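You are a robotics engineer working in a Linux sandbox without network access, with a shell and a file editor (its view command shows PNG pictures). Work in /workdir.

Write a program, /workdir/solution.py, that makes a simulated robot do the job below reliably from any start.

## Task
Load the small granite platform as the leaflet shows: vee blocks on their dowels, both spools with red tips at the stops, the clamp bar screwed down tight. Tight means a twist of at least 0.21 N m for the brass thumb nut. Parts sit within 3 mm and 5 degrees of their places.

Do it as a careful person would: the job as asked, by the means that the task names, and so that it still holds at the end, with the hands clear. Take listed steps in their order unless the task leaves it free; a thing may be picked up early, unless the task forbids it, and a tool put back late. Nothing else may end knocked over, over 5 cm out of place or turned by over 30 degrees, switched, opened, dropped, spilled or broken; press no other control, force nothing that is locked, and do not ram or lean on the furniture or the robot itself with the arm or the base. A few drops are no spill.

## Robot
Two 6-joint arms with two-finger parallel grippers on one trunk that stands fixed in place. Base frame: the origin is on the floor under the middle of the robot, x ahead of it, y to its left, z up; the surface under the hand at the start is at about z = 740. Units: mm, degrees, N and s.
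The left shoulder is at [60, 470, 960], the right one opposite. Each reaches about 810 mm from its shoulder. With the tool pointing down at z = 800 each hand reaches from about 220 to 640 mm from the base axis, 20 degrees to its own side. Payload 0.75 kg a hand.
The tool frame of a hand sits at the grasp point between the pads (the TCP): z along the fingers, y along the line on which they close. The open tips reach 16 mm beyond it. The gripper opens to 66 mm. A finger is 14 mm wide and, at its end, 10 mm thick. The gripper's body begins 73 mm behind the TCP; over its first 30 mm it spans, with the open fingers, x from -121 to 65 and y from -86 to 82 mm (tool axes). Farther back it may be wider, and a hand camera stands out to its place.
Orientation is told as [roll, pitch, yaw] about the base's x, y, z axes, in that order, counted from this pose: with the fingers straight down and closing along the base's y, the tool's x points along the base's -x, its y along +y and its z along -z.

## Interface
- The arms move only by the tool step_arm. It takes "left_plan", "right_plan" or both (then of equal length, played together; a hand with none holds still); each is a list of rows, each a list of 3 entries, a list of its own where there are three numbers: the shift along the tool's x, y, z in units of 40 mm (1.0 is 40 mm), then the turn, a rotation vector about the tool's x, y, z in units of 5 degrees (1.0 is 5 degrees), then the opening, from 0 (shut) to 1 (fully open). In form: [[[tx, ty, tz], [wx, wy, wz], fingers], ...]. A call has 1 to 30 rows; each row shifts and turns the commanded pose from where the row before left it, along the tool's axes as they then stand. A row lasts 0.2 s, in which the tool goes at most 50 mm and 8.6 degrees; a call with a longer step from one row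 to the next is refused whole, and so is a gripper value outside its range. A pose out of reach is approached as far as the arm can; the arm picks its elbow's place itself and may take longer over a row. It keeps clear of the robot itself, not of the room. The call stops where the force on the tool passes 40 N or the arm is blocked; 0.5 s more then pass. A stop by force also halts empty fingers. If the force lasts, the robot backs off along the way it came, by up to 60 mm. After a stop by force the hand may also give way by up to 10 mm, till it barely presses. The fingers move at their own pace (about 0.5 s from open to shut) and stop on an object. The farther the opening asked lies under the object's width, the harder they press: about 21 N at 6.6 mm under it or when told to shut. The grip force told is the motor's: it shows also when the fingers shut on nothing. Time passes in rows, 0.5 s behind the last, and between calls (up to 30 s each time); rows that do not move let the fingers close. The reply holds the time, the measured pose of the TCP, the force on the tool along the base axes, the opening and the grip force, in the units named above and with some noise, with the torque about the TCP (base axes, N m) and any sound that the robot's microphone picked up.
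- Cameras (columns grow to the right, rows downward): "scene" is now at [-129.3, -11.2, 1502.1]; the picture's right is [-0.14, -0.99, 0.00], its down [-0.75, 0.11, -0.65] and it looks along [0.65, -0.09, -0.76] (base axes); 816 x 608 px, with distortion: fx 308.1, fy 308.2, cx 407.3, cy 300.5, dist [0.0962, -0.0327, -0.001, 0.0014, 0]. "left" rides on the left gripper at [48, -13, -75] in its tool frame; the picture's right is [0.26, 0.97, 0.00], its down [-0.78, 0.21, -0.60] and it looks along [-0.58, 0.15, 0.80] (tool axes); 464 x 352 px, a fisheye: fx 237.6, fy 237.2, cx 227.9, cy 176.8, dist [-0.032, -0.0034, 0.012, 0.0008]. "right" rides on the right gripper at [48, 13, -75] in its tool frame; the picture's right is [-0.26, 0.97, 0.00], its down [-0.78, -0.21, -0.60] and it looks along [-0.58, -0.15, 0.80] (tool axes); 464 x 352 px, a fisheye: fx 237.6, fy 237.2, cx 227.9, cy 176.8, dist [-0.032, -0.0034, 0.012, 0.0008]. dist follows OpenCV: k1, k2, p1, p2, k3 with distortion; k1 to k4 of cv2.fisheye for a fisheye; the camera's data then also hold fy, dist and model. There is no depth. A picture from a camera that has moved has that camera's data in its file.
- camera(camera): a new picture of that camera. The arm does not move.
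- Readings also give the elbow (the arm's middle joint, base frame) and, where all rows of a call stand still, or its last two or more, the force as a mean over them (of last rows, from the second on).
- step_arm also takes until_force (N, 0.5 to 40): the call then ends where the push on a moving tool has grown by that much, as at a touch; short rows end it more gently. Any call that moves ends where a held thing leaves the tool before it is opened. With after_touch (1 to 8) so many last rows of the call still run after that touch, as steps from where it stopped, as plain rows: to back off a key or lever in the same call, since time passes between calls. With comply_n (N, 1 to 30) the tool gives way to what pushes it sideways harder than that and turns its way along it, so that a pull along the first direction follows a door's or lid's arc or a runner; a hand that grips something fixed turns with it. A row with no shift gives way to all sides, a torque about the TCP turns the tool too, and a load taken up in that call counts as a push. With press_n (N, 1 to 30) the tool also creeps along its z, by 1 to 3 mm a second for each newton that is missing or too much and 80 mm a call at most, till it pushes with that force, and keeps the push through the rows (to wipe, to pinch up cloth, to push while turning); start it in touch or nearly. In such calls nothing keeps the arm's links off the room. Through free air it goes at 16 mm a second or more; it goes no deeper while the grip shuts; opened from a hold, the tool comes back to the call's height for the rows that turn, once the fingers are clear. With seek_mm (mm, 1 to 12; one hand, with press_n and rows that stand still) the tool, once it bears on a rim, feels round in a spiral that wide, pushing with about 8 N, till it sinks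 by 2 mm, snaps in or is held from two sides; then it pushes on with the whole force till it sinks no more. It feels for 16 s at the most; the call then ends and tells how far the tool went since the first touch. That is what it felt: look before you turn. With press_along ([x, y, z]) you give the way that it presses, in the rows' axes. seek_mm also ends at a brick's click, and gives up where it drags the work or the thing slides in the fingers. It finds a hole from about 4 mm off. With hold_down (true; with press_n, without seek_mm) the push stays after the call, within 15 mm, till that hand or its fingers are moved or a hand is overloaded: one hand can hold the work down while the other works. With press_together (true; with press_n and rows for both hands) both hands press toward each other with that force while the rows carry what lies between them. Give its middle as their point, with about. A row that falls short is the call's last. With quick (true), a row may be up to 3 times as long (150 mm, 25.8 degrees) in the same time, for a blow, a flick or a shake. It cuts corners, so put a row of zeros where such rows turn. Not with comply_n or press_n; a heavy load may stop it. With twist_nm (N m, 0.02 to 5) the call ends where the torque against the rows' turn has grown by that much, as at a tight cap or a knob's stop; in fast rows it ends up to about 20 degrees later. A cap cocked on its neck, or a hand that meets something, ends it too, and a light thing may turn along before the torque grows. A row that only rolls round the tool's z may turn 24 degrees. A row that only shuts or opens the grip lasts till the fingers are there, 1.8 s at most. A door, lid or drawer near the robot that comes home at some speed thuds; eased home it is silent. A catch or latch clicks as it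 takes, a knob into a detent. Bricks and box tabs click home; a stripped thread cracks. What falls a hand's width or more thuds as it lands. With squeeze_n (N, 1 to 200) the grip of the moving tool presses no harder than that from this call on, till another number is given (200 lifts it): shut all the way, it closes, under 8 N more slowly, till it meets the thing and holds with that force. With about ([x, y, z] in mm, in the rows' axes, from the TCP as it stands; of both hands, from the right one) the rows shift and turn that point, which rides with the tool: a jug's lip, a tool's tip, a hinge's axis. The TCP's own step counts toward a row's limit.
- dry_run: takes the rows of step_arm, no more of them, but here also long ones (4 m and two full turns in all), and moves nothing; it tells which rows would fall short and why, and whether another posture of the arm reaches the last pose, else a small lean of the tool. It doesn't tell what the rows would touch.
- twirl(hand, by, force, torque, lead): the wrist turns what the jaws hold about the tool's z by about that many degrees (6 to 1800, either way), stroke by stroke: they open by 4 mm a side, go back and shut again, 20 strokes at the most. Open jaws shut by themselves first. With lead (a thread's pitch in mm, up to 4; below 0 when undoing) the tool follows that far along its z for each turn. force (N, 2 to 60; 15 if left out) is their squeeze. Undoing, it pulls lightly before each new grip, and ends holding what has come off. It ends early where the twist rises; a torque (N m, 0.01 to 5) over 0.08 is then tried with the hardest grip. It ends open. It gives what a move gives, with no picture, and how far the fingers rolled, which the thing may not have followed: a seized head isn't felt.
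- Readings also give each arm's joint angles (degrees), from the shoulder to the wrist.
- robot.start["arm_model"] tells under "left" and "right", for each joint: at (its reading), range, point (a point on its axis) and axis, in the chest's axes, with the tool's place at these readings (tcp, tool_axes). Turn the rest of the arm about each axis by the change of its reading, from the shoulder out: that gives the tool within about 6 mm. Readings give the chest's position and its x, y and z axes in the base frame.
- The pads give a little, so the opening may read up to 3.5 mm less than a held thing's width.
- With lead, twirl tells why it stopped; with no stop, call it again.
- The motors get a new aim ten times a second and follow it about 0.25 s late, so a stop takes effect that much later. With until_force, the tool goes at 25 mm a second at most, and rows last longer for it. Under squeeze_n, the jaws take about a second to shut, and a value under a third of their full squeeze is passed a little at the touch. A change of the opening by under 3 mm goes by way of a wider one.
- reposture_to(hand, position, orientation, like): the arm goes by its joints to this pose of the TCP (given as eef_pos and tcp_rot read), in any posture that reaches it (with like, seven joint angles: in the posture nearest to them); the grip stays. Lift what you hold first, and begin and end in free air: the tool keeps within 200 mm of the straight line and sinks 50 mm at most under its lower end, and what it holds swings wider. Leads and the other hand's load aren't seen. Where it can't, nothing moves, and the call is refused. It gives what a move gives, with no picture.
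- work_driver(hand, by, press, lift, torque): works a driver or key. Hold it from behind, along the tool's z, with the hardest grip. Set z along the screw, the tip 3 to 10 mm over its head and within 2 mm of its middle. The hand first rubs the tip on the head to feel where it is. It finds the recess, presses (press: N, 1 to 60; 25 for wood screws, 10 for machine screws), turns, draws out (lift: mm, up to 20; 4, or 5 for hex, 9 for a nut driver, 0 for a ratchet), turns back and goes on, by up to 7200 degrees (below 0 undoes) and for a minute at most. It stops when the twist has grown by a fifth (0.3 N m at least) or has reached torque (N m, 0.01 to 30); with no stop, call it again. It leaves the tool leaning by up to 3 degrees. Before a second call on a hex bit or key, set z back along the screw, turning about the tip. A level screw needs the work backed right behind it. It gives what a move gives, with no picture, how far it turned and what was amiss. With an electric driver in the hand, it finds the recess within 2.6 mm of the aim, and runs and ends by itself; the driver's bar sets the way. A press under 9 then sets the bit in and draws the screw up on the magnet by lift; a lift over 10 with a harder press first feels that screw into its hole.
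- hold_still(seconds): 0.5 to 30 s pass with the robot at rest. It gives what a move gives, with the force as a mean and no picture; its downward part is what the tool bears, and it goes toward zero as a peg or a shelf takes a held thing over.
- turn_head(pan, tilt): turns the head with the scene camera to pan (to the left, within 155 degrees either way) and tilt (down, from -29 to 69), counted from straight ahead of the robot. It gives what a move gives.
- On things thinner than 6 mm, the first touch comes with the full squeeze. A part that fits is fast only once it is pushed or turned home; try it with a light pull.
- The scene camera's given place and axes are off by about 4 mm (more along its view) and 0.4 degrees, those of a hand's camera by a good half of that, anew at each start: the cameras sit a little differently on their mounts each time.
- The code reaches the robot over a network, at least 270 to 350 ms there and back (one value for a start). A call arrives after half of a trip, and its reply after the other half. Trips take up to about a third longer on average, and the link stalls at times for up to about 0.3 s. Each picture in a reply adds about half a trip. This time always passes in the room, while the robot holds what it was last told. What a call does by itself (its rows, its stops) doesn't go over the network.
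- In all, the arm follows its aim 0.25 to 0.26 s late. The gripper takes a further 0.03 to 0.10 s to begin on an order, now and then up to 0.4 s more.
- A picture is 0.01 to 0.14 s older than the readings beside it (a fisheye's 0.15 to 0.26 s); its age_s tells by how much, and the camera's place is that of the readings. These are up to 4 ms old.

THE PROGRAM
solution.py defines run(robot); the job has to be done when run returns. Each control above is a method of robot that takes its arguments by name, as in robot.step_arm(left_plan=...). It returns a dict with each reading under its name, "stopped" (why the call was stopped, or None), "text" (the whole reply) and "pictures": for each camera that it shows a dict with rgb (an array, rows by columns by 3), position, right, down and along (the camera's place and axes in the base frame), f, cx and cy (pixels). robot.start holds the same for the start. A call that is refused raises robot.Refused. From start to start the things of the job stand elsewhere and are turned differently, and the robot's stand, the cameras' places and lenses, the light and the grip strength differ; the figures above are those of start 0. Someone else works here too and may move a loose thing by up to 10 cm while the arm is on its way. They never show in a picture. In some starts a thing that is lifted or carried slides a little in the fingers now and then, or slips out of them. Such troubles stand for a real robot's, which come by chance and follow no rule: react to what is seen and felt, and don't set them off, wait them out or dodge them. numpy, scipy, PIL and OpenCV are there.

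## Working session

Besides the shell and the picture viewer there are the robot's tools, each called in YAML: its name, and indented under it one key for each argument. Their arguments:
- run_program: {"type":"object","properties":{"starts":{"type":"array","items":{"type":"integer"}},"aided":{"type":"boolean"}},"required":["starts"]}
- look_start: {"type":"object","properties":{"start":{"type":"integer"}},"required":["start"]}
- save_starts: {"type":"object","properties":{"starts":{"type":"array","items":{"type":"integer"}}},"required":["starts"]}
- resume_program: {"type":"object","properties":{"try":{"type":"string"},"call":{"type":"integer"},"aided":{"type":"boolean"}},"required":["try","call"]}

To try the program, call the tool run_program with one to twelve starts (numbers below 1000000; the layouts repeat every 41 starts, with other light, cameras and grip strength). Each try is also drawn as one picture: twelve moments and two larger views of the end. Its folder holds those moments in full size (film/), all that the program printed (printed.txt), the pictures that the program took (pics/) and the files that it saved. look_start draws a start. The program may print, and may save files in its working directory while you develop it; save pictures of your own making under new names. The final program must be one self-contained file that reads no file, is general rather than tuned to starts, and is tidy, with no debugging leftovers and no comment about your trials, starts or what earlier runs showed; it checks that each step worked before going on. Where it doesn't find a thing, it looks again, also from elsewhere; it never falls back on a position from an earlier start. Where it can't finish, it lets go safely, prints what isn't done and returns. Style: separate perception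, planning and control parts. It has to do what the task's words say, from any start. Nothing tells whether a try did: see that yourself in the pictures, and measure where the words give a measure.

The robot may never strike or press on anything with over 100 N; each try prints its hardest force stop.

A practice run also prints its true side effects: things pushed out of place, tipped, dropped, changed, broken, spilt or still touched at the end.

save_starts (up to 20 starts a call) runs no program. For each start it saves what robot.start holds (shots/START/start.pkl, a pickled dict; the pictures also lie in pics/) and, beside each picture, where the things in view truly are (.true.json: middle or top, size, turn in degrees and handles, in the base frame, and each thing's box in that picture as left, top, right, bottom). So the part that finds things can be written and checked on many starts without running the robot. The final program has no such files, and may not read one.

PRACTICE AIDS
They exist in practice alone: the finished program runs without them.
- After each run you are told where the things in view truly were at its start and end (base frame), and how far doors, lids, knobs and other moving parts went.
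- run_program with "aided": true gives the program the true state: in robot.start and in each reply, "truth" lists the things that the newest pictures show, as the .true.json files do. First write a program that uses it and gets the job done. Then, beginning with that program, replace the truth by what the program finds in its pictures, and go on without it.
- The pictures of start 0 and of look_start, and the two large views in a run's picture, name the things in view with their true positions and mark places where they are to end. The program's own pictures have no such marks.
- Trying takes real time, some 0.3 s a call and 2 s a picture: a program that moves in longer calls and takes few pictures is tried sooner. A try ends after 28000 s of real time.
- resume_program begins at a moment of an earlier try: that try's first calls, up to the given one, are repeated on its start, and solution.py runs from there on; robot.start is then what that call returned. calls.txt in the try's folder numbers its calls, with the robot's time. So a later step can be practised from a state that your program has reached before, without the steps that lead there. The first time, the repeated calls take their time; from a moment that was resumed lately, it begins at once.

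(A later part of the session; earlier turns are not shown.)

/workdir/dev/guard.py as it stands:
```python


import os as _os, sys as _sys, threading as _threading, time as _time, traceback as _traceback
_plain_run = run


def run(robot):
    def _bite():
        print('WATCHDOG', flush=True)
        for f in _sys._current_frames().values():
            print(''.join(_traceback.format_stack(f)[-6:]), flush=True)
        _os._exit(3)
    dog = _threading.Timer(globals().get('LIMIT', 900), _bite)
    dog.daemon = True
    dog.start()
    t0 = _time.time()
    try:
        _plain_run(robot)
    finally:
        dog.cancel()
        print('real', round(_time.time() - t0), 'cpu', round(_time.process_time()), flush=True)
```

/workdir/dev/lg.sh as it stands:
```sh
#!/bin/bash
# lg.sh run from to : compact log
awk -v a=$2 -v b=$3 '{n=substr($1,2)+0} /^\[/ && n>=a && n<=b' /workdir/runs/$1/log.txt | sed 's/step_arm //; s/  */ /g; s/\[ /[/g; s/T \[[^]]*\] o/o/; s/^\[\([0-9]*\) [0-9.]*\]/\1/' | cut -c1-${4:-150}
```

run_program:
  starts: [18,2,8,5,7,9,1,6]
  aided: false

```text
start 18: the program ran to its end; ended at 1066 s after 411 calls; force stops 0; side effects: none; picture: runs/022_start18/film.png
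truly, at the start (base frame, mm): blue vee block middle [364.0, 433.0, 755.0], turned 118.0 degrees; blue vee block middle [322.0, 217.0, 755.0], turned -14.0 degrees; blue vee block middle [558.0, 233.0, 755.0], turned -164.0 degrees; blue vee block middle [438.0, 298.0, 755.0], turned -169.0 degrees; red-tipped spool middle [338.0, 135.0, 803.0], turned -89.0 degrees; red-tipped spool middle [339.0, 65.0, 803.0], turned -89.0 degrees; orange clamp bar middle [351.0, -220.0, 747.0], turned 126.0 degrees; brass thumb nut middle [469.0, -185.0, 748.0], turned -55.0 degrees; brass thumb nut middle [343.0, -365.0, 748.0], turned -176.0 degrees; twin spool pallet middle [338.0, 100.0, 757.0], turned -89.0 degrees
truly, at the end (base frame, mm): blue vee block middle [457.0, 48.0, 823.0], turned -90.0 degrees; blue vee block middle [533.0, 48.0, 823.0], turned 90.0 degrees; blue vee block middle [457.0, -28.0, 823.0], turned 90.0 degrees; blue vee block middle [533.0, -28.0, 823.0], turned -90.0 degrees; red-tipped spool middle [496.0, 48.0, 840.0], turned 90.0 degrees; red-tipped spool middle [496.0, -28.0, 841.0], turned -90.0 degrees; orange clamp bar middle [495.0, 11.0, 859.0], turned 90.0 degrees; brass thumb nut middle [495.0, 98.0, 875.0], turned -125.0 degrees; brass thumb nut middle [495.0, -78.0, 875.0], turned 29.0 degrees; twin spool pallet middle [338.0, 100.0, 757.0], turned -89.0 degrees; new element middle [375.0, 780.0, 771.0], turned -90.0 degrees
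[55 125.4] filled far left vee block
[83 186.1] filled far right vee block
[115 245.6] filled near left vee block
[143 298.8] filled near right vee block
[193 428.4] filled left spool
[246 570.1] filled right spool
[278 642.0] filled clamp bar
[309 699.5] filled left thumb nut
[342 833.0] tight left thumb nut
[368 894.3] filled right thumb nut
[400 1028.9] tight right thumb nut
The platform is loaded and both nuts are tight.
real 1547 cpu 172

start 2: the program ran to its end; ended at 1141 s after 449 calls; force stops 0; side effects: none; picture: runs/022_start2/film.png
truly, at the start (base frame, mm): blue vee block middle [411.0, 341.0, 755.0], turned 15.0 degrees; blue vee block middle [486.0, 194.0, 755.0], turned -108.0 degrees; blue vee block middle [538.0, 338.0, 755.0], turned -148.0 degrees; blue vee block middle [395.0, 236.0, 755.0], turned -117.0 degrees; red-tipped spool middle [392.0, 81.0, 803.0], turned -114.0 degrees; red-tipped spool middle [363.0, 17.0, 803.0], turned -114.0 degrees; orange clamp bar middle [465.0, -376.0, 747.0], turned -153.0 degrees; brass thumb nut middle [351.0, -177.0, 748.0], turned 34.0 degrees; brass thumb nut middle [393.0, -256.0, 748.0], turned 118.0 degrees; twin spool pallet middle [378.0, 49.0, 757.0], turned -114.0 degrees
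truly, at the end (base frame, mm): blue vee block middle [583.0, -28.0, 823.0], turned 90.0 degrees; blue vee block middle [507.0, -28.0, 823.0], turned -90.0 degrees; blue vee block middle [583.0, 48.0, 823.0], turned -90.0 degrees; blue vee block middle [507.0, 48.0, 823.0], turned 90.0 degrees; red-tipped spool middle [546.0, 48.0, 841.0], turned -90.0 degrees; red-tipped spool middle [546.0, -28.0, 840.0], turned -90.0 degrees; orange clamp bar middle [545.0, 10.0, 859.0], turned -90.0 degrees; brass thumb nut middle [545.0, 98.0, 875.0], turned 44.0 degrees; brass thumb nut middle [545.0, -78.0, 875.0], turned 179.0 degrees; new element middle [425.0, 780.0, 771.0], turned -90.0 degrees
[46 109.3] filled far left vee block
[76 180.1] filled far right vee block
[112 239.6] filled near left vee block
[141 301.9] filled near right vee block
[194 444.9] filled left spool
[245 582.1] filled right spool
[279 671.7] filled clamp bar
[306 719.6] filled left thumb nut
[364 903.3] tight left thumb nut
[396 959.1] filled right thumb nut
[438 1107.3] tight right thumb nut
The platform is loaded and both nuts are tight.
real 1659 cpu 187

start 8: the program ran to its end; ended at 1270 s after 493 calls; force stops 0; side effects: none; picture: runs/022_start8/film.png
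truly, at the start (base frame, mm): blue vee block middle [469.0, 390.0, 755.0], turned 16.0 degrees; blue vee block middle [342.0, 198.0, 755.0], turned -123.0 degrees; blue vee block middle [632.0, 308.0, 755.0], turned -94.0 degrees; blue vee block middle [450.0, 152.0, 755.0], turned 113.0 degrees; red-tipped spool middle [336.0, 65.0, 803.0], turned -88.0 degrees; red-tipped spool middle [339.0, -5.0, 803.0], turned -88.0 degrees; orange clamp bar middle [363.0, -190.0, 747.0], turned -91.0 degrees; brass thumb nut middle [424.0, -219.0, 748.0], turned -74.0 degrees; brass thumb nut middle [453.0, -321.0, 748.0], turned 42.0 degrees; twin spool pallet middle [337.0, 30.0, 757.0], turned -88.0 degrees
truly, at the end (base frame, mm): blue vee block middle [583.0, -2.0, 823.0], turned 90.0 degrees; blue vee block middle [507.0, -78.0, 823.0], turned -90.0 degrees; blue vee block middle [583.0, -78.0, 823.0], turned -90.0 degrees; blue vee block middle [507.0, -2.0, 823.0], turned -90.0 degrees; red-tipped spool middle [546.0, -2.0, 841.0], turned 90.0 degrees; red-tipped spool middle [546.0, -78.0, 841.0], turned -90.0 degrees; orange clamp bar middle [544.0, -40.0, 859.0], turned -90.0 degrees; brass thumb nut middle [545.0, 48.0, 875.0], turned 180.0 degrees; brass thumb nut middle [545.0, -128.0, 875.0], turned 87.0 degrees; new element middle [425.0, 730.0, 771.0], turned -90.0 degrees
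[46 104.3] filled far left vee block
setback: the right hand does not get to its place
[90 225.0] filled far right vee block
[119 284.6] filled near left vee block
[167 378.6] filled near right vee block
setback: the left hand stopped: stopped in row 7 (left hand): the held thing left the tool; the commanded pose is now the measured one
[237 551.8] filled left spool
setback: the spool is not where it was
[307 727.9] filled right spool
[338 793.8] filled clamp bar
[366 850.8] filled left thumb nut
[412 1011.2] tight left thumb nut
[444 1094.9] filled right thumb nut
[483 1241.1] tight right thumb nut
The platform is loaded and both nuts are tight.
real 1833 cpu 238

start 5: the program ran to its end; ended at 239 s after 43 calls; force stops 0; side effects: none; picture: runs/022_start5/film.png
truly, at the start (base frame, mm): blue vee block middle [376.0, 343.0, 755.0], turned 56.0 degrees; blue vee block middle [301.0, 115.0, 755.0], turned 45.0 degrees; blue vee block middle [367.0, 249.0, 755.0], turned 31.0 degrees; blue vee block middle [480.0, 143.0, 755.0], turned 12.0 degrees; red-tipped spool middle [351.0, -18.0, 803.0], turned -104.0 degrees; red-tipped spool middle [334.0, -86.0, 803.0], turned -104.0 degrees; orange clamp bar middle [466.0, -307.0, 747.0], turned -22.0 degrees; brass thumb nut middle [565.0, -209.0, 748.0], turned -146.0 degrees; brass thumb nut middle [336.0, -203.0, 748.0], turned 54.0 degrees; twin spool pallet middle [343.0, -52.0, 757.0], turned -104.0 degrees
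truly, at the end (base frame, mm): blue vee block middle [376.0, 343.0, 755.0], turned 56.0 degrees; blue vee block middle [301.0, 115.0, 755.0], turned 45.0 degrees; blue vee block middle [367.0, 249.0, 755.0], turned 31.0 degrees; blue vee block middle [480.0, 143.0, 755.0], turned 12.0 degrees; red-tipped spool middle [351.0, -18.0, 803.0], turned -104.0 degrees; red-tipped spool middle [334.0, -86.0, 803.0], turned -104.0 degrees; orange clamp bar middle [466.0, -307.0, 747.0], turned -22.0 degrees; brass thumb nut middle [565.0, -209.0, 748.0], turned -146.0 degrees; brass thumb nut middle [336.0, -203.0, 748.0], turned 54.0 degrees; new element middle [375.0, 730.0, 771.0], turned -90.0 degrees
setback: the thumb nut is not where it was
setback: the thumb nut is not where it was
setback: the thumb nut is not where it was
setback: the thumb nut is not where it was
setback: the thumb nut is not where it was
not done: the far left vee block is not in place; the far right vee block is not in place; the near left vee block is not in place; the near right vee block is not in place; the left spool is not in place; the right spool is not in place; the clamp bar is not in place; the left thumb nut is not in place; the right thumb nut is not in place
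real 436 cpu 175

start 7: the program ran to its end; ended at 696 s after 271 calls; force stops 0; side effects: none; picture: runs/022_start7/film.png
truly, at the start (base frame, mm): blue vee block middle [429.0, 411.0, 755.0], turned -32.0 degrees; blue vee block middle [357.0, 315.0, 755.0], turned 158.0 degrees; blue vee block middle [587.0, 483.0, 755.0], turned 111.0 degrees; blue vee block middle [466.0, 316.0, 755.0], turned 25.0 degrees; red-tipped spool middle [333.0, 110.0, 803.0], turned -84.0 degrees; red-tipped spool middle [341.0, 40.0, 803.0], turned -84.0 degrees; orange clamp bar middle [422.0, 47.0, 747.0], turned 96.0 degrees; brass thumb nut middle [586.0, -127.0, 748.0], turned -28.0 degrees; brass thumb nut middle [427.0, -219.0, 748.0], turned 26.0 degrees; twin spool pallet middle [337.0, 75.0, 757.0], turned -84.0 degrees
truly, at the end (base frame, mm): blue vee block middle [583.0, 148.0, 823.0], turned -90.0 degrees; blue vee block middle [583.0, 72.0, 823.0], turned 90.0 degrees; blue vee block middle [507.0, 148.0, 823.0], turned 90.0 degrees; blue vee block middle [507.0, 72.0, 823.0], turned 90.0 degrees; red-tipped spool middle [546.0, 148.0, 841.0], turned -90.0 degrees; red-tipped spool middle [546.0, 72.0, 841.0], turned -90.0 degrees; orange clamp bar middle [422.0, 47.0, 747.0], turned 96.0 degrees; brass thumb nut middle [586.0, -127.0, 748.0], turned -28.0 degrees; brass thumb nut middle [427.0, -219.0, 748.0], turned 26.0 degrees; twin spool pallet middle [337.0, 77.0, 757.0], turned -84.0 degrees
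[47 97.0] filled far left vee block
[76 149.4] filled far right vee block
setback: the vee block is not where it was
[126 234.4] filled near left vee block
[156 296.6] filled near right vee block
[203 410.9] filled left spool
[256 541.0] filled right spool
setback: no grip on the clamp bar was found
setback: no grip on the clamp bar was found
setback: no grip on the clamp bar was found
setback: no grip on the clamp bar was found
not done: the clamp bar is not in place; the left thumb nut is not in place; the right thumb nut is not in place
real 1323 cpu 463

start 9: the program ran to its end; ended at 1170 s after 451 calls; force stops 0; side effects: none; picture: runs/022_start9/film.png
truly, at the start (base frame, mm): blue vee block middle [493.0, 352.0, 755.0], turned 73.0 degrees; blue vee block middle [398.0, 241.0, 755.0], turned 46.0 degrees; blue vee block middle [444.0, 477.0, 755.0], turned 137.0 degrees; blue vee block middle [614.0, 312.0, 755.0], turned 86.0 degrees; red-tipped spool middle [398.0, 151.0, 803.0], turned -76.0 degrees; red-tipped spool middle [415.0, 83.0, 803.0], turned -76.0 degrees; orange clamp bar middle [465.0, -287.0, 747.0], turned -102.0 degrees; brass thumb nut middle [435.0, -38.0, 748.0], turned 43.0 degrees; brass thumb nut middle [618.0, -330.0, 748.0], turned 118.0 degrees; twin spool pallet middle [406.0, 117.0, 757.0], turned -76.0 degrees
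truly, at the end (base frame, mm): blue vee block middle [633.0, 22.0, 823.0], turned 90.0 degrees; blue vee block middle [557.0, 98.0, 823.0], turned -90.0 degrees; blue vee block middle [633.0, 98.0, 823.0], turned 90.0 degrees; blue vee block middle [557.0, 22.0, 823.0], turned 90.0 degrees; red-tipped spool middle [596.0, 22.0, 840.0], turned -90.0 degrees; red-tipped spool middle [596.0, 98.0, 841.0], turned -90.0 degrees; orange clamp bar middle [439.0, -179.0, 747.0], turned -50.0 degrees; brass thumb nut middle [435.0, -38.0, 748.0], turned 43.0 degrees; brass thumb nut middle [618.0, -330.0, 748.0], turned 118.0 degrees; twin spool pallet middle [406.0, 117.0, 757.0], turned -76.0 degrees
[49 118.1] filled far left vee block
setback: the vee block is not where it was
setback: the vee block is not in the fingers
setback: the left hand stopped: stopped in row 4 (left hand): the arm was blocked; the commanded pose is now the measured one
setback: the vee block is not in the fingers
[245 674.2] filled far right vee block
[276 731.3] filled near left vee block
[308 814.6] filled near right vee block
[364 948.5] filled left spool
[420 1097.4] filled right spool
setback: the clamp bar is not where it was
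not done: the clamp bar is not in place; the left thumb nut is not in place; the right thumb nut is not in place
real 1815 cpu 396

start 1: the program ran to its end; ended at 1529 s after 619 calls; force stops 0; side effects: none; picture: runs/022_start1/film.png
truly, at the start (base frame, mm): blue vee block middle [371.0, 287.0, 755.0], turned 112.0 degrees; blue vee block middle [490.0, 155.0, 755.0], turned -44.0 degrees; blue vee block middle [670.0, 376.0, 755.0], turned -108.0 degrees; blue vee block middle [692.0, 226.0, 755.0], turned 153.0 degrees; red-tipped spool middle [388.0, 51.0, 803.0], turned -77.0 degrees; red-tipped spool middle [403.0, -17.0, 803.0], turned -77.0 degrees; orange clamp bar middle [505.0, -260.0, 747.0], turned 160.0 degrees; brass thumb nut middle [423.0, -421.0, 748.0], turned -14.0 degrees; brass thumb nut middle [487.0, -56.0, 748.0], turned 103.0 degrees; twin spool pallet middle [395.0, 17.0, 757.0], turned -77.0 degrees
truly, at the end (base frame, mm): blue vee block middle [633.0, -2.0, 823.0], turned -90.0 degrees; blue vee block middle [633.0, -78.0, 823.0], turned -90.0 degrees; blue vee block middle [557.0, -2.0, 823.0], turned -90.0 degrees; blue vee block middle [557.0, -78.0, 823.0], turned 90.0 degrees; red-tipped spool middle [596.0, -2.0, 840.0], turned -77.0 degrees; red-tipped spool middle [596.0, -78.0, 841.0], turned 90.0 degrees; orange clamp bar middle [595.0, -40.0, 859.0], turned -90.0 degrees; brass thumb nut middle [595.0, -128.0, 875.0], turned -128.0 degrees; brass thumb nut middle [595.0, 48.0, 875.0], turned 177.0 degrees; new element middle [475.0, 730.0, 771.0], turned -90.0 degrees
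[78 182.8] filled far left vee block
setback: the left hand stopped: stopped in row 7 (left hand): the held thing left the tool; the commanded pose is now the measured one
[146 340.8] filled far right vee block
[175 404.3] filled near left vee block
setback: the left hand does not get to its place
[270 608.8] filled near right vee block
[321 743.9] filled left spool
[373 886.4] filled right spool
[407 965.0] filled clamp bar
setback: no clear way for the left hand
[473 1086.7] filled left thumb nut
[538 1279.9] tight left thumb nut
[568 1346.6] filled right thumb nut
[609 1501.3] tight right thumb nut
The platform is loaded and both nuts are tight.
real 2163 cpu 306

start 6: the program ran to its end; ended at 218 s after 43 calls; force stops 0; side effects: none; picture: runs/022_start6/film.png
truly, at the start (base frame, mm): blue vee block middle [442.0, 337.0, 755.0], turned -88.0 degrees; blue vee block middle [262.0, 362.0, 755.0], turned 73.0 degrees; blue vee block middle [329.0, 347.0, 755.0], turned 176.0 degrees; blue vee block middle [316.0, 282.0, 755.0], turned 121.0 degrees; red-tipped spool middle [324.0, 159.0, 803.0], turned -84.0 degrees; red-tipped spool middle [331.0, 89.0, 803.0], turned -84.0 degrees; orange clamp bar middle [383.0, -182.0, 747.0], turned -68.0 degrees; brass thumb nut middle [497.0, -158.0, 748.0], turned -143.0 degrees; brass thumb nut middle [474.0, -359.0, 748.0], turned -145.0 degrees; twin spool pallet middle [328.0, 124.0, 757.0], turned -84.0 degrees
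truly, at the end (base frame, mm): blue vee block middle [442.0, 337.0, 755.0], turned -88.0 degrees; blue vee block middle [262.0, 362.0, 755.0], turned 73.0 degrees; blue vee block middle [329.0, 347.0, 755.0], turned 176.0 degrees; blue vee block middle [316.0, 282.0, 755.0], turned 121.0 degrees; red-tipped spool middle [324.0, 159.0, 803.0], turned -84.0 degrees; red-tipped spool middle [331.0, 89.0, 803.0], turned -84.0 degrees; orange clamp bar middle [383.0, -182.0, 747.0], turned -68.0 degrees; brass thumb nut middle [497.0, -158.0, 748.0], turned -143.0 degrees; brass thumb nut middle [474.0, -359.0, 748.0], turned -145.0 degrees; twin spool pallet middle [328.0, 124.0, 757.0], turned -84.0 degrees; new element middle [375.0, 780.0, 771.0], turned -90.0 degrees
setback: the thumb nut is not where it was
setback: the thumb nut is not where it was
setback: the thumb nut is not where it was
setback: the thumb nut is not where it was
setback: the thumb nut is not where it was
not done: the far left vee block is not in place; the far right vee block is not in place; the near left vee block is not in place; the near right vee block is not in place; the left spool is not in place; the right spool is not in place; the clamp bar is not in place; the left thumb nut is not in place; the right thumb nut is not in place
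real 415 cpu 181
```

```bash
cd /workdir; dev/lg.sh 022_start18 309 342 260 | grep -v stock; grep -h -A14 'stroke [0-9]' runs/022_start{2,8,1}/log.txt | grep 'stroke\|torque\|  at\|nut' | sed 's/  */ /g' | cut -c1-150 | head -90
```

```text
309 seat left thumb nut 0.9 99 110 [0.7 0.2 -1.1] [0. 0.4 -0.7] [0.4 0.2 0.3] True
309 filled left thumb nut
309 CHECKPOINT step
310 . right 21 [289.7 -430.7 1010. ] F [5.1 3. 0.7] o 38.4 0.0 
311 . left 14 [494.3 98.2 943.2] F [-14.2 11.4 -3.4] o 66.1 0.0 
312 . left 1 [494.8 97.8 943. ] F [2.3 -0.5 2.8] o 39.9 0.1 
314 . left 4 [496.8 99.9 915.1] F [15.4 -14.7 2.9] o 39.9 0.0 
315 nut 0.84 112 [-0.3 0.6 7.6] expected 8.3
316 . left 3 [497.1 101.5 896.4] F [15. -14.8 0.8] o 39.9 0.1 
317 . left 25 [496.3 102.1 898.3] F [-11.8 12.2 -1.2] o 40.4 0.1 
318 . left 25 [496.7 101.8 896.4] F [-12.3 11.8 -2. ] o 40.1 0.1 
319 . left 25 [497.5 101.7 897. ] F [-13.2 12.3 -2.6] o 39.6 0.0 
320 nut 0.8 119 [-0.3 0.3 6.2] expected 5.9
321 . left 25 [496.6 102. 897. ] F [-12. 11.9 -2.1] o 39.6 0.1 
322 . left 25 [496.9 100.7 896.3] F [-13. 11.2 -2.2] o 40.3 0.1 
323 . left 25 [497.4 101.6 895.1] F [-12.9 12.5 -2.1] o 40.3 0.1 
324 nut 0.76 112 [0. 0.5 4.3] expected 4.6
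325 . left 25 [496.3 101.7 894.7] F [-12.9 11.9 -1.5] o 39.9 0.0 
326 . left 25 [496.7 102.1 893.8] F [-12.3 11.9 -1.2] o 40.0 0.0 
327 . left 25 [496.9 102.3 893.2] F [-5.9 5.4 0.2] o 39.5 0.0 
328 nut 0.81 118 [-0.1 0.4 2.9] expected 2.7
329 . left 25 [496.9 102.3 893. ] F [-13.4 12. -2.2] o 40.3 0.0 
330 . left 25 [496.6 102.6 892.7] F [-12.5 11.8 -1.3] o 39.8 0.1 
331 . left 25 [497. 101.3 891.8] F [-12.6 11.5 -1.7] o 39.8 0.1 
332 nut 0.78 111 [0.1 0.4 1.3] expected 1.3
333 . left 30 [496.5 100.4 893.4] F [14.2 -10.3 -0.1] o 40.0 0.0 
334 . left 8 [496.5 102.9 892.2] F [-12.2 11.6 -2.3] o 40.0 0.0 
335 . left 30 [496.6 99. 893. ] F [10.5 -7.3 7.6] o 28.3 33.2 stopped in row 23 (left hand): the torque grew by the amount asked; the commanded pose is now the measured one 
335 stroke 13 stopped in row 23 (left hand): the torque grew by the amount asked; the commanded pose is now the measured one 0.7
336 . left 1 [496.5 99. 893. ] F [3.9 -2.5 -0.2] o 28.3 32.9 
336 torque -0.17 -0.17 28.3 [3.9 -2.5 -0.2]
336 at 0.5 [-0.1 -0. 0. ]
337 . left 1 [496.5 99. 893.1] F [-3.7 0.7 -6.6] o 28.3 33.1 
337 torque 0.34 0.3 28.3 [-3.7 0.7 -6.6]
337 at 0.1 [-0.1 0. 0.1]
338 . left 1 [496.3 99. 893.5] F [-12.1 7.7 -11.8] o 27.9 32.9 
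338 torque 0.45 0.42 27.9 [-12.1 7.7 -11.8]
338 at -1.1 [-0.3 0. 0.4]
339 . left 1 [496.4 99. 893.5] F [-7.6 5.7 -8.8] o 27.9 33.0 
340 . left 1 [496.3 99.1 893.5] F [-3.5 2.9 -2.8] o 40.2 0.0 
341 nut 0.77 116 [-0. 0.1 0.9] expected 0.2
342 . left 5 [499. 103.7 950.7] F [-2.2 0.4 -5.8] o 40.2 0.0 
342 tight left thumb nut
342 CHECKPOINT step
[340 864.1] stroke 19 stopped in row 4 (left hand): the torque grew by the amount asked; the commanded pose is now the measured one 0.8
[341 865.2] torque -0.14 -0.05 29.0 [-0.7 1.9 -4.9]
[341 865.2] at 0.7 [-0.2 -0.2 0.1]
[342 866.4] torque 0.27 0.14 29.0 [ 18.6 -17.8 -3.9]
[342 866.4] at -0.2 [-0.3 -0. 0.2]
[343 867.5] torque 0.33 0.22 29.0 [ 16.9 -16.6 -4.4]
[343 867.5] at -2.0 [-0.4 0. 0.3]
[344 868.7] torque 0.27 0.18 29.0 [ 15.8 -16.2 -3.5]
[344 868.7] at -4.3 [-0.7 0. 0.5]
[345 869.7] torque 0.24 0.12 29.0 [ 15. -14.9 -4.5]
[358 894.7] stroke 21 stopped in row 3 (left hand): the torque grew by the amount asked; the commanded pose is now the measured one 0.7
[359 895.8] torque -0.11 -0.03 28.7 [-11. 10.5 -9. ]
[359 895.8] at 0.7 [-0.1 -0.2 0.1]
[360 896.9] torque 0.43 0.33 28.7 [ 15.3 -15.6 -4.7]
[360 896.9] at 0.1 [ 0.1 -0.2 0. ]
[363 900.1] nut 0.81 120 [-0.1 0.2 0.6] expected 0.3
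[364 903.3] tight left thumb nut
[431 1097.0] stroke 21 stopped in row 5 (right hand): the torque grew by the amount asked; the commanded pose is now the measured one 0.6
[432 1098.2] torque -0.06 -0.0 28.5 [-3.1 -0.7 -9.4]
[432 1098.2] at 0.3 [-0.2 -0.1 0.1]
[433 1099.3] torque 0.37 0.19 28.5 [17.6 10.9 -7.9]
[433 1099.3] at -1.0 [-0.2 -0.1 0. ]
[434 1100.4] torque 0.41 0.26 28.5 [16.7 9.5 -8.3]
[434 1100.4] at -2.8 [-0.2 -0.1 0. ]
[437 1104.0] nut 0.79 110 [-0.1 0.5 0.7] expected 0.3
[438 1107.3] tight right thumb nut
[403 999.7] stroke 22 stopped in row 6 (left hand): the torque grew by the amount asked; the commanded pose is now the measured one 0.0
[404 1000.8] torque -0.13 -0.1 28.3 [-0.4 2.2 -6.4]
[404 1000.8] at 0.3 [-0.1 0. 0. ]
[405 1001.8] torque 0.31 0.09 28.3 [ 12.7 -12.8 -6.7]
[405 1001.8] at -0.8 [0.1 0.2 0.1]
[406 1002.9] torque 0.33 0.15 28.3 [ 10.9 -13. -5.6]
[406 1002.9] at -2.3 [0.1 0.4 0.1]
[407 1003.9] torque 0.39 0.21 28.4 [ 12. -12.9 -6.4]
[407 1003.9] at -4.1 [-0.1 0.4 0.4]
[408 1005.0] torque 0.42 0.28 28.4 [ 10. -12. -6.]
[474 1230.5] stroke 16 stopped in row 6 (right hand): the torque grew by the amount asked; the commanded pose is now the measured one 0.8
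[475 1231.5] torque -0.18 -0.1 28.5 [-6.7 -3.2 -9.4]
[475 1231.5] at 0.3 [-0. -0.1 0.1]
[476 1232.6] torque 0.27 0.25 28.5 [ 8.1 4.6 -8.6]
[476 1232.6] at -0.3 [ 0.2 -0.1 0.1]
[477 1233.6] torque 0.35 0.32 28.5 [14.9 8. -5.1]
[477 1233.6] at -1.7 [ 0.3 -0.1 0.2]
[478 1234.6] torque 0.38 0.3 28.5 [15.1 7.3 -5.2]
[478 1234.6] at -3.7 [0.2 0. 0.2]
[479 1235.7] torque 0.43 0.32 28.6 [15.3 7. -5.1]
[524 1259.1] stroke 28 stopped in row 16 (left hand): the torque grew by the amount asked; the commanded pose is now the measured one 0.4
[530 1270.4] . step_arm left 21 [586.7 54. 888.2] F [-3.8 4.8 -4.5] T [-0.6 0.2 -4. ] o 28.8 29.8 stopped in row 7 (left hand): the torque grew by the
[530 1270.4] stroke 29 stopped in row 7 (left hand): the torque grew by the amount asked; the commanded pose is now the measured one 0.1
[531 1271.5] torque -0.18 -0.4 28.6 [ 5.2 -3.3 -3.9]
[531 1271.5] at 0.6 [-0.1 -0.2 -0.1]
[532 1272.5] torque 0.28 -0.11 28.4 [ 8.7 -12.2 -7.1]
[532 1272.5] at -0.6 [ 0.2 -0. -0.1]
[533 1273.5] torque 0.38 0.17 28.4 [ 13.7 -14.9 -7.6]
[533 1273.5] at -2.3 [ 0.2 0.3 -0.1]
[534 1274.6] torque 0.44 0.29 28.4 [ 13.2 -14.7 -7.8]
[534 1274.6] at -3.5 [-0.1 0.5 -0. ]
[603 1493.6] stroke 19 stopped in row 17 (right hand): the torque grew by the amount asked; the commanded pose is now the measured one 1.2
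[604 1494.6] torque -0.15 -0.08 28.4 [4.9 4.7 3.8]
[604 1494.6] at 0.1 [-0. -0.1 0.1]
[605 1495.7] torque 0.45 0.31 28.5 [ -4.8 -6.5 -10.4]
[605 1495.7] at -0.4 [-0.4 0. 0.4]
[608 1498.2] nut 0.64 94 [-0. 0.2 0.3] expected 0.8
[609 1501.3] tight right thumb nut
```

View /workdir/runs/022_start18/film.png

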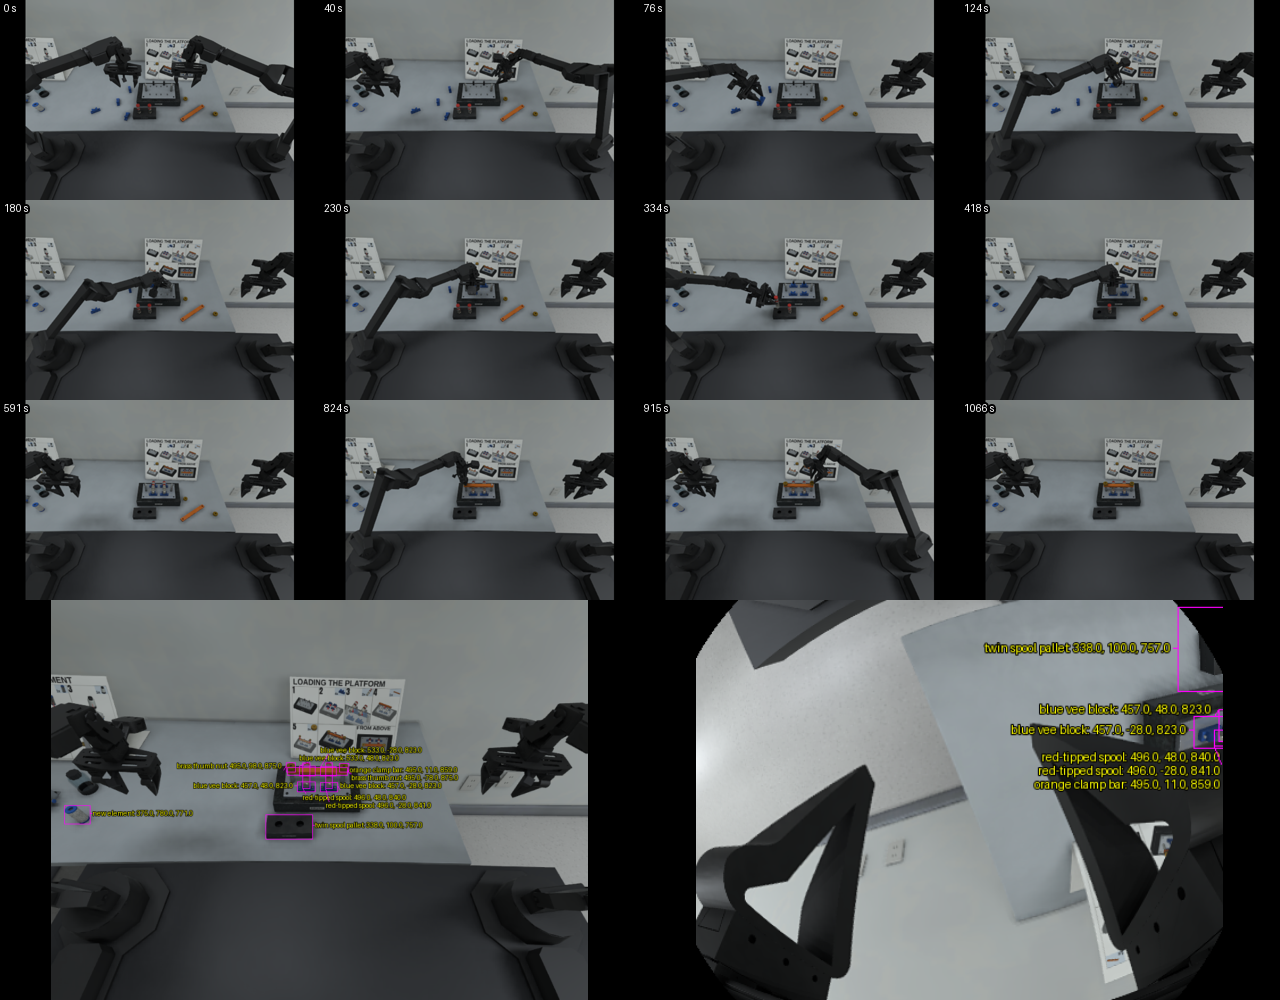

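```bash
cd /workdir; wc -l src/*.py; cat dev/build.sh dev/full.py dev/trace.py dev/lg.sh
```

```text
   419 src/a_geometry.py
   541 src/b_vision.py
   370 src/c_planning.py
   219 src/d_control.py
   322 src/e_skills.py
   268 src/f_job.py
  2139 total
#!/bin/bash
# build.sh [extra files...]: concatenates src/*.py, extras and the watchdog into solution.py
cd /workdir; cat src/*.py "$@" dev/guard.py > solution.py; python3 -m py_compile solution.py && echo built $(wc -l < solution.py) lines

LIMIT=3000
_step=Job.step
def _traced(self):
    checkpoint(self,'step');return _step(self)
Job.step=_traced
_fill,_tighten=Job.fill,Job.tighten
def _f(self,seat): _fill(self,seat);say('filled',seat.name)
def _t(self,seat): _tighten(self,seat);say('tight',seat.name)
Job.fill,Job.tighten=_f,_t
MOST_SETBACKS=4

import pickle as _pickle, sys as _sys2, types as _types, io as _io
np.set_printoptions(precision=1,suppress=True,linewidth=220)
_L=[None,0,None]
_log=open('log.txt','w')
def note(*w):
    print('[%d %s]'%(_L[1],_L[0].readings.get('clock') if _L[0] else ''),*w,file=_log,flush=True)
def say(*w):
    note(*w);print('[%d %s]'%(_L[1],_L[0].readings.get('clock') if _L[0] else ''),*w,flush=True)
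_call=Link.call
def _counted(self,name,**a):
    _L[0]=self;_L[1]+=1
    r=_call(self,name,**a)
    if name=='camera':
        Image.fromarray(np.asarray(r['pictures'][a['camera']]['rgb'])[...,:3]).save('c%04d_%s.jpg'%(_L[1],a['camera']),quality=92)
    else:
        for s in SIDES:
            if s+'_plan' in a or a.get('hand')==s:
                note('      .',name,s,len(a.get(s+'_plan',())),np.array(r[s+'_eef_pos']),'F',np.array(r[s+'_ft_force']),'T',np.array(r[s+'_ft_torque'])*10,'o',r[s+'_opening'],r[s+'_grasp_force'],r['stopped'] or '',r.get('sound') or '')
    return r
from PIL import Image
Link.call=_counted
def _shared():
    return list(KINDS)+list(SEATS)+[k.shape for k in KINDS]
def _module():
    m=_types.ModuleType(__name__);m.__dict__.update(globals());_sys2.modules[__name__]=m
def checkpoint(state,tag=''):
    _module();link=_L[0];sh=_shared()
    class P(_pickle.Pickler):
        def persistent_id(s,o):
            if o is link.robot: return 'robot'
            for i,x in enumerate(sh):
                if o is x: return i
    pics=link.readings.pop('pictures',None)
    with open('ck_%d.pkl'%_L[1],'wb') as f: P(f).dump((link,state))
    note('CHECKPOINT',tag)
def restore(robot,run,call):
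    _module();sh=_shared()
    class U(_pickle.Unpickler):
        def persistent_load(s,i): return robot if i=='robot' else sh[i]
    link,state=U(open('/workdir/runs/%s/ck_%d.pkl'%(run,call),'rb')).load()
    _L[0],_L[1]=link,call
    link.readings.update(robot.start)
    return state
#!/bin/bash
# lg.sh run from to : compact log
awk -v a=$2 -v b=$3 '{n=substr($1,2)+0} /^\[/ && n>=a && n<=b' /workdir/runs/$1/log.txt | sed 's/step_arm //; s/  */ /g; s/\[ /[/g; s/T \[[^]]*\] o/o/; s/^\[\([0-9]*\) [0-9.]*\]/\1/' | cut -c1-${4:-150}
```

```bash
cd /workdir; cat src/f_job.py
```

```text
# ======================================================================================
# The job
# ======================================================================================

PLACERS = {VEE: seat_on_pins, SPOOL: seat_spool, BAR: seat_on_pins, NUT: start_nut}
LOOKOUTS = [(-130, 0), (0, -215), (0, 215), (0, 0), (130, -170), (130, 170), (-170, -280), (-170, 280), (60, -380), (60, 420)]
MOST_SETBACKS = 24


class Job:
    def __init__(self, robot):
        self.link = Link(robot)
        self.hands = [Hand(self.link, side) for side in SIDES]
        self.room = None
        self.tight = set()          # the seats whose nuts are tight
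        self.review_due = False
        self.grip, self.shun = [], []

    # ---- looking

    def set_up(self):
        for hand in self.hands:
            get_ready(hand)
        for pan, tilt in ((None, None), (0, 48), (15, 42), (-15, 42)):
            if pan is not None:
                self.link.call('turn_head', pan=pan, tilt=tilt)
            picture = self.link.picture('scene')
            platform = find_platform(picture)
            if platform is not None:
                break
        else:
            raise Setback('the platform is not in sight')
        self.room = Room(platform, find_leaflet(picture, platform))
        self.survey(picture)
        for hand in self.hands:
            hand.room = self.room
        for hand in self.hands:
            calibrate(self.use(hand))

    def survey(self, picture):
        """List the loose things in a picture of the scene camera."""
        room = self.room
        pallet = find_pallet(picture, room.platform)
        room.pallet, room.loose = room.pallet if pallet is None else pallet, []
        others = room.bodies(picture.pose)
        room.loose = [part for kind in KINDS for part in find_parts(picture, picture.pose, room, kind, others)]
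        note('survey', [(p.kind.name, p.middle.round().tolist(), round(p.pose[2, 2])) for p in room.loose])

    def parts_in(self, sight, kind, near=None):
        """The loose parts of a kind in a hand's picture, each measured closely."""
        found = []
        others = sight.covers + self.room.bodies(sight.camera, without_loose=kind)
        for part in find_parts(sight.picture, sight.camera, self.room, kind, others, near):
            known = [old for old in self.room.loose if old.kind is not kind or norm(old.mark - part.mark) > 25]
            known, self.room.loose = self.room.loose, known
            spread = [4, 4, 6, 10, 10, 5] if part.on_platform else [3, 3, 1, 0.5, 0.5, 4]
            fit = sight.measure(part, spread, [part.pose] + part.lookalikes)
            note('  found', kind.name, round(fit.share, 2), fit.count, part.middle, fit.pose[2])
            if fit.share < 0.35:
                self.room.loose = known
                continue
            part.pose = fit.pose
            part.pose = shift(0, 0, max(TABLE_Z - carry(part.pose, kind.shape.corners)[:, 2].min(), 0)) @ part.pose
            self.room.loose.append(part)
            found.append(part)
        return found

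    def inspect(self, hand, part):
        """Look at a loose part from near by."""
        sight = look_at(self.use(hand), part.middle, 190)
        if sight is None:
            return part
        if part.on_platform:
            sight.locate_hand()
            fit = sight.measure(part, [3, 3, 4, 5, 5, 4])
            if fit.share > part.kind.least_share + 0.15:
                part.pose = fit.pose
                return part
        self.room.loose.remove(part)
        found = self.parts_in(sight, part.kind, part.mark)
        found = min(found, key=lambda other: norm(other.mark - part.mark), default=None)
        if found is None or norm(found.mark - part.mark) > 30:
            raise Setback(f'the {part.kind.name} is not where it was')
        return found

    def search(self, kind):
        """Look round the platform with the hands' cameras for a part that the scene camera does not show."""
        for x, y in LOOKOUTS:
            point = carry(self.room.platform, [x, y, TABLE_Z - PLATE_Z])
            sight = look_at(self.use(self.nearest(point)), point, 260)
            if sight is not None and self.parts_in(sight, kind):
                return
        raise Setback(f'a {kind.name} is not to be found')

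    def views_of_platform(self):
        middle = self.room.platform[:3, 3] + [0, 0, 20]
        first = self.nearest(middle)
        for hand in [first] + [other for other in self.hands if other is not first]:
            outward = np.arctan2(*(middle - hand.model.shoulder)[1::-1])
            for swing, tilt in ((0, 15), (50 * SIDES[hand.side], 35)):
                sight = look_at(self.use(hand), middle, 190, outward + rad(swing), rad(tilt))
                if sight is not None and sight.locate_hand():
                    yield sight

    def review(self, seats, sights):
        """Make sure that parts are in their seats; those that are not, and what lies on them, count as loose again."""
        doubts = {seat: [] for seat in seats}
        for sight in sights:
            for seat in list(doubts):
                fit, verdict = sight.check_seat(seat)
                if verdict:
                    del doubts[seat]
                elif verdict is not None:
                    doubts[seat].append(fit)
            if not doubts:
                break
        wrong = [seat for seat, fits in doubts.items() if len(fits) > 1]
        for seat in wrong:
            part, fit = self.room.seated.pop(seat), max(doubts[seat], key=lambda fit: fit.share)
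            self.tight.discard(seat)
            if fit.share > part.kind.least_share:
                part.pose = fit.pose
                self.room.loose.append(part)
        return not wrong

    # ---- handling

    def nearest(self, point):
        return min(self.hands, key=lambda hand: norm(hand.model.shoulder - point))

    def use(self, hand):
        for other in self.hands:
            if other is not hand:
                other.park()
        return hand

    def take(self, leg):
        hand, kind = self.use(leg.hand), leg.part.kind
        note('leg', kind.name, hand.side, leg.grip // 72, leg.grip % 72 * 5, leg.seat and leg.seat.name, round(leg.total, 1))
        self.grip = [(hand, kind, leg.pose_at(leg.start) @ kind.grips[leg.grip])]
        pick(hand, leg)

    def fetch(self, seat):
        """Pick up a part for a seat, by way of the table if need be; gives the leg that ends at the seat."""
        if not any(part.kind is seat.kind for part in self.room.loose):
            self.search(seat.kind)
        parts = [part for part in self.room.loose if part.kind is seat.kind]
        parts = [part for part in parts if part.on_platform][:1] or parts
        for reluctance in (0, 3, 6, 12):
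            leg = plan_carry(self.room, self.hands, parts, seat, self.shun, reluctance)
            leg = plan_carry(self.room, self.hands, [self.inspect(leg.hand, leg.part)], seat, self.shun, reluctance)
            self.take(leg)
            if leg.seat:
                return leg
            parts = [lay_down(leg.hand, leg.pose_at(leg.end))]
        raise Setback(f'the {seat.kind.name} does not get to its seat')

    def fill(self, seat):
        leg = self.fetch(seat)
        part = PLACERS[seat.kind](leg.hand, seat, leg.pose_at(leg.end))
        self.room.loose.remove(part)
        part.pose = shift(0, 0, THREAD_START * (seat.kind is NUT)) @ self.room.platform @ seat.pose
        self.room.seated[seat] = part
        sight = leg.hand.look()
        sight.locate_hand(False)
        if not self.review([seat], itertools.chain([sight], self.views_of_platform())):
            raise Setback(f'the {seat.name} is not in its seat')
        self.grip = []

    def clear_away(self, part):
        leg = plan_clearing(self.room, self.hands, part, self.shun)
        self.take(leg)
        lay_down(leg.hand, leg.pose_at(leg.end))

    def tighten(self, seat):
        nut = self.room.seated[seat]
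        hand, sweep = plan_strokes(self.room, self.hands, nut)
        screw_down(self.use(hand), nut, sweep)
        self.tight.add(seat)

    def recover(self):
        """Free the hands and look at everything anew."""
        self.shun, self.grip = self.shun + self.grip, []
        for hand in self.hands:
            come_free(hand)
        known = [part for part in self.room.loose if part.on_platform]
        for hand in self.hands:
            hand.park()
        self.survey(self.link.picture('scene'))
        for part in known:
            twins = [other for other in self.room.loose if other.kind is part.kind and norm(other.middle - part.middle) < 30]
            if twins:
                self.room.loose = [other for other in self.room.loose if other not in twins] + [part]
        self.review_due = bool(self.room.seated)

    def step(self):
        """Do the next thing that is to be done; tells whether the job is complete."""
        room = self.room
        empty = [seat for seat in SEATS if seat not in room.seated]
        slack = [seat for seat in room.seated if seat.kind is NUT and seat not in self.tight]
        if self.review_due:
            if not self.review(list(room.seated), self.views_of_platform()):
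                raise Setback('a part has left its seat')
            self.review_due = False
        elif slack:
            self.tighten(slack[0])
            self.review_due = not empty
        elif not empty:
            return True
        else:
            on_top = [seat for seat in room.seated if empty[0] in seat.rests_on]
            strays = [part for part in room.loose if part.on_platform and part.kind is not empty[0].kind]
            if on_top:
                self.unload(on_top[-1])
            elif strays:
                self.clear_away(strays[0])
            else:
                self.fill(empty[0])
                self.review_due = len(empty) > 1 and empty[1].kind is BAR
        return False

    def unload(self, seat):
        """Take a part off again, so as to get at a seat under it."""
        part = self.room.seated.pop(seat)
        self.room.loose.append(part)
        self.clear_away(part)

    def work(self):
        self.set_up()
        setbacks, shaken = 0, False
        for _ in range(200):
            try:
                if shaken:
                    self.recover()
                shaken = False
                if self.step():
                    return
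            except Setback as setback:
                print(f'setback: {setback}')
                note('SETBACK', setback)
                setbacks, shaken = setbacks + 1, True
                if setbacks > MOST_SETBACKS:
                    return

    def finish(self):
        """Leave the hands empty and clear, and tell what is not done."""
        for hand in self.hands:
            try:
                if hand.room is not None:
                    come_free(hand)
                    hand.park()
            except Setback as setback:
                print(f'setback: {setback}')
        seated = self.room.seated if self.room else {}
        left = [f'the {seat.name} is not in place' for seat in SEATS if seat not in seated]
        left += [f'the {seat.name} is not tight' for seat in seated if seat.kind is NUT and seat not in self.tight]
        print('not done: ' + '; '.join(left) if left else 'The platform is loaded and both nuts are tight.')


def run(robot):
    job = Job(robot)
    try:
        job.work()
    except Setback as setback:
        print(f'setback: {setback}')
    job.finish()
```

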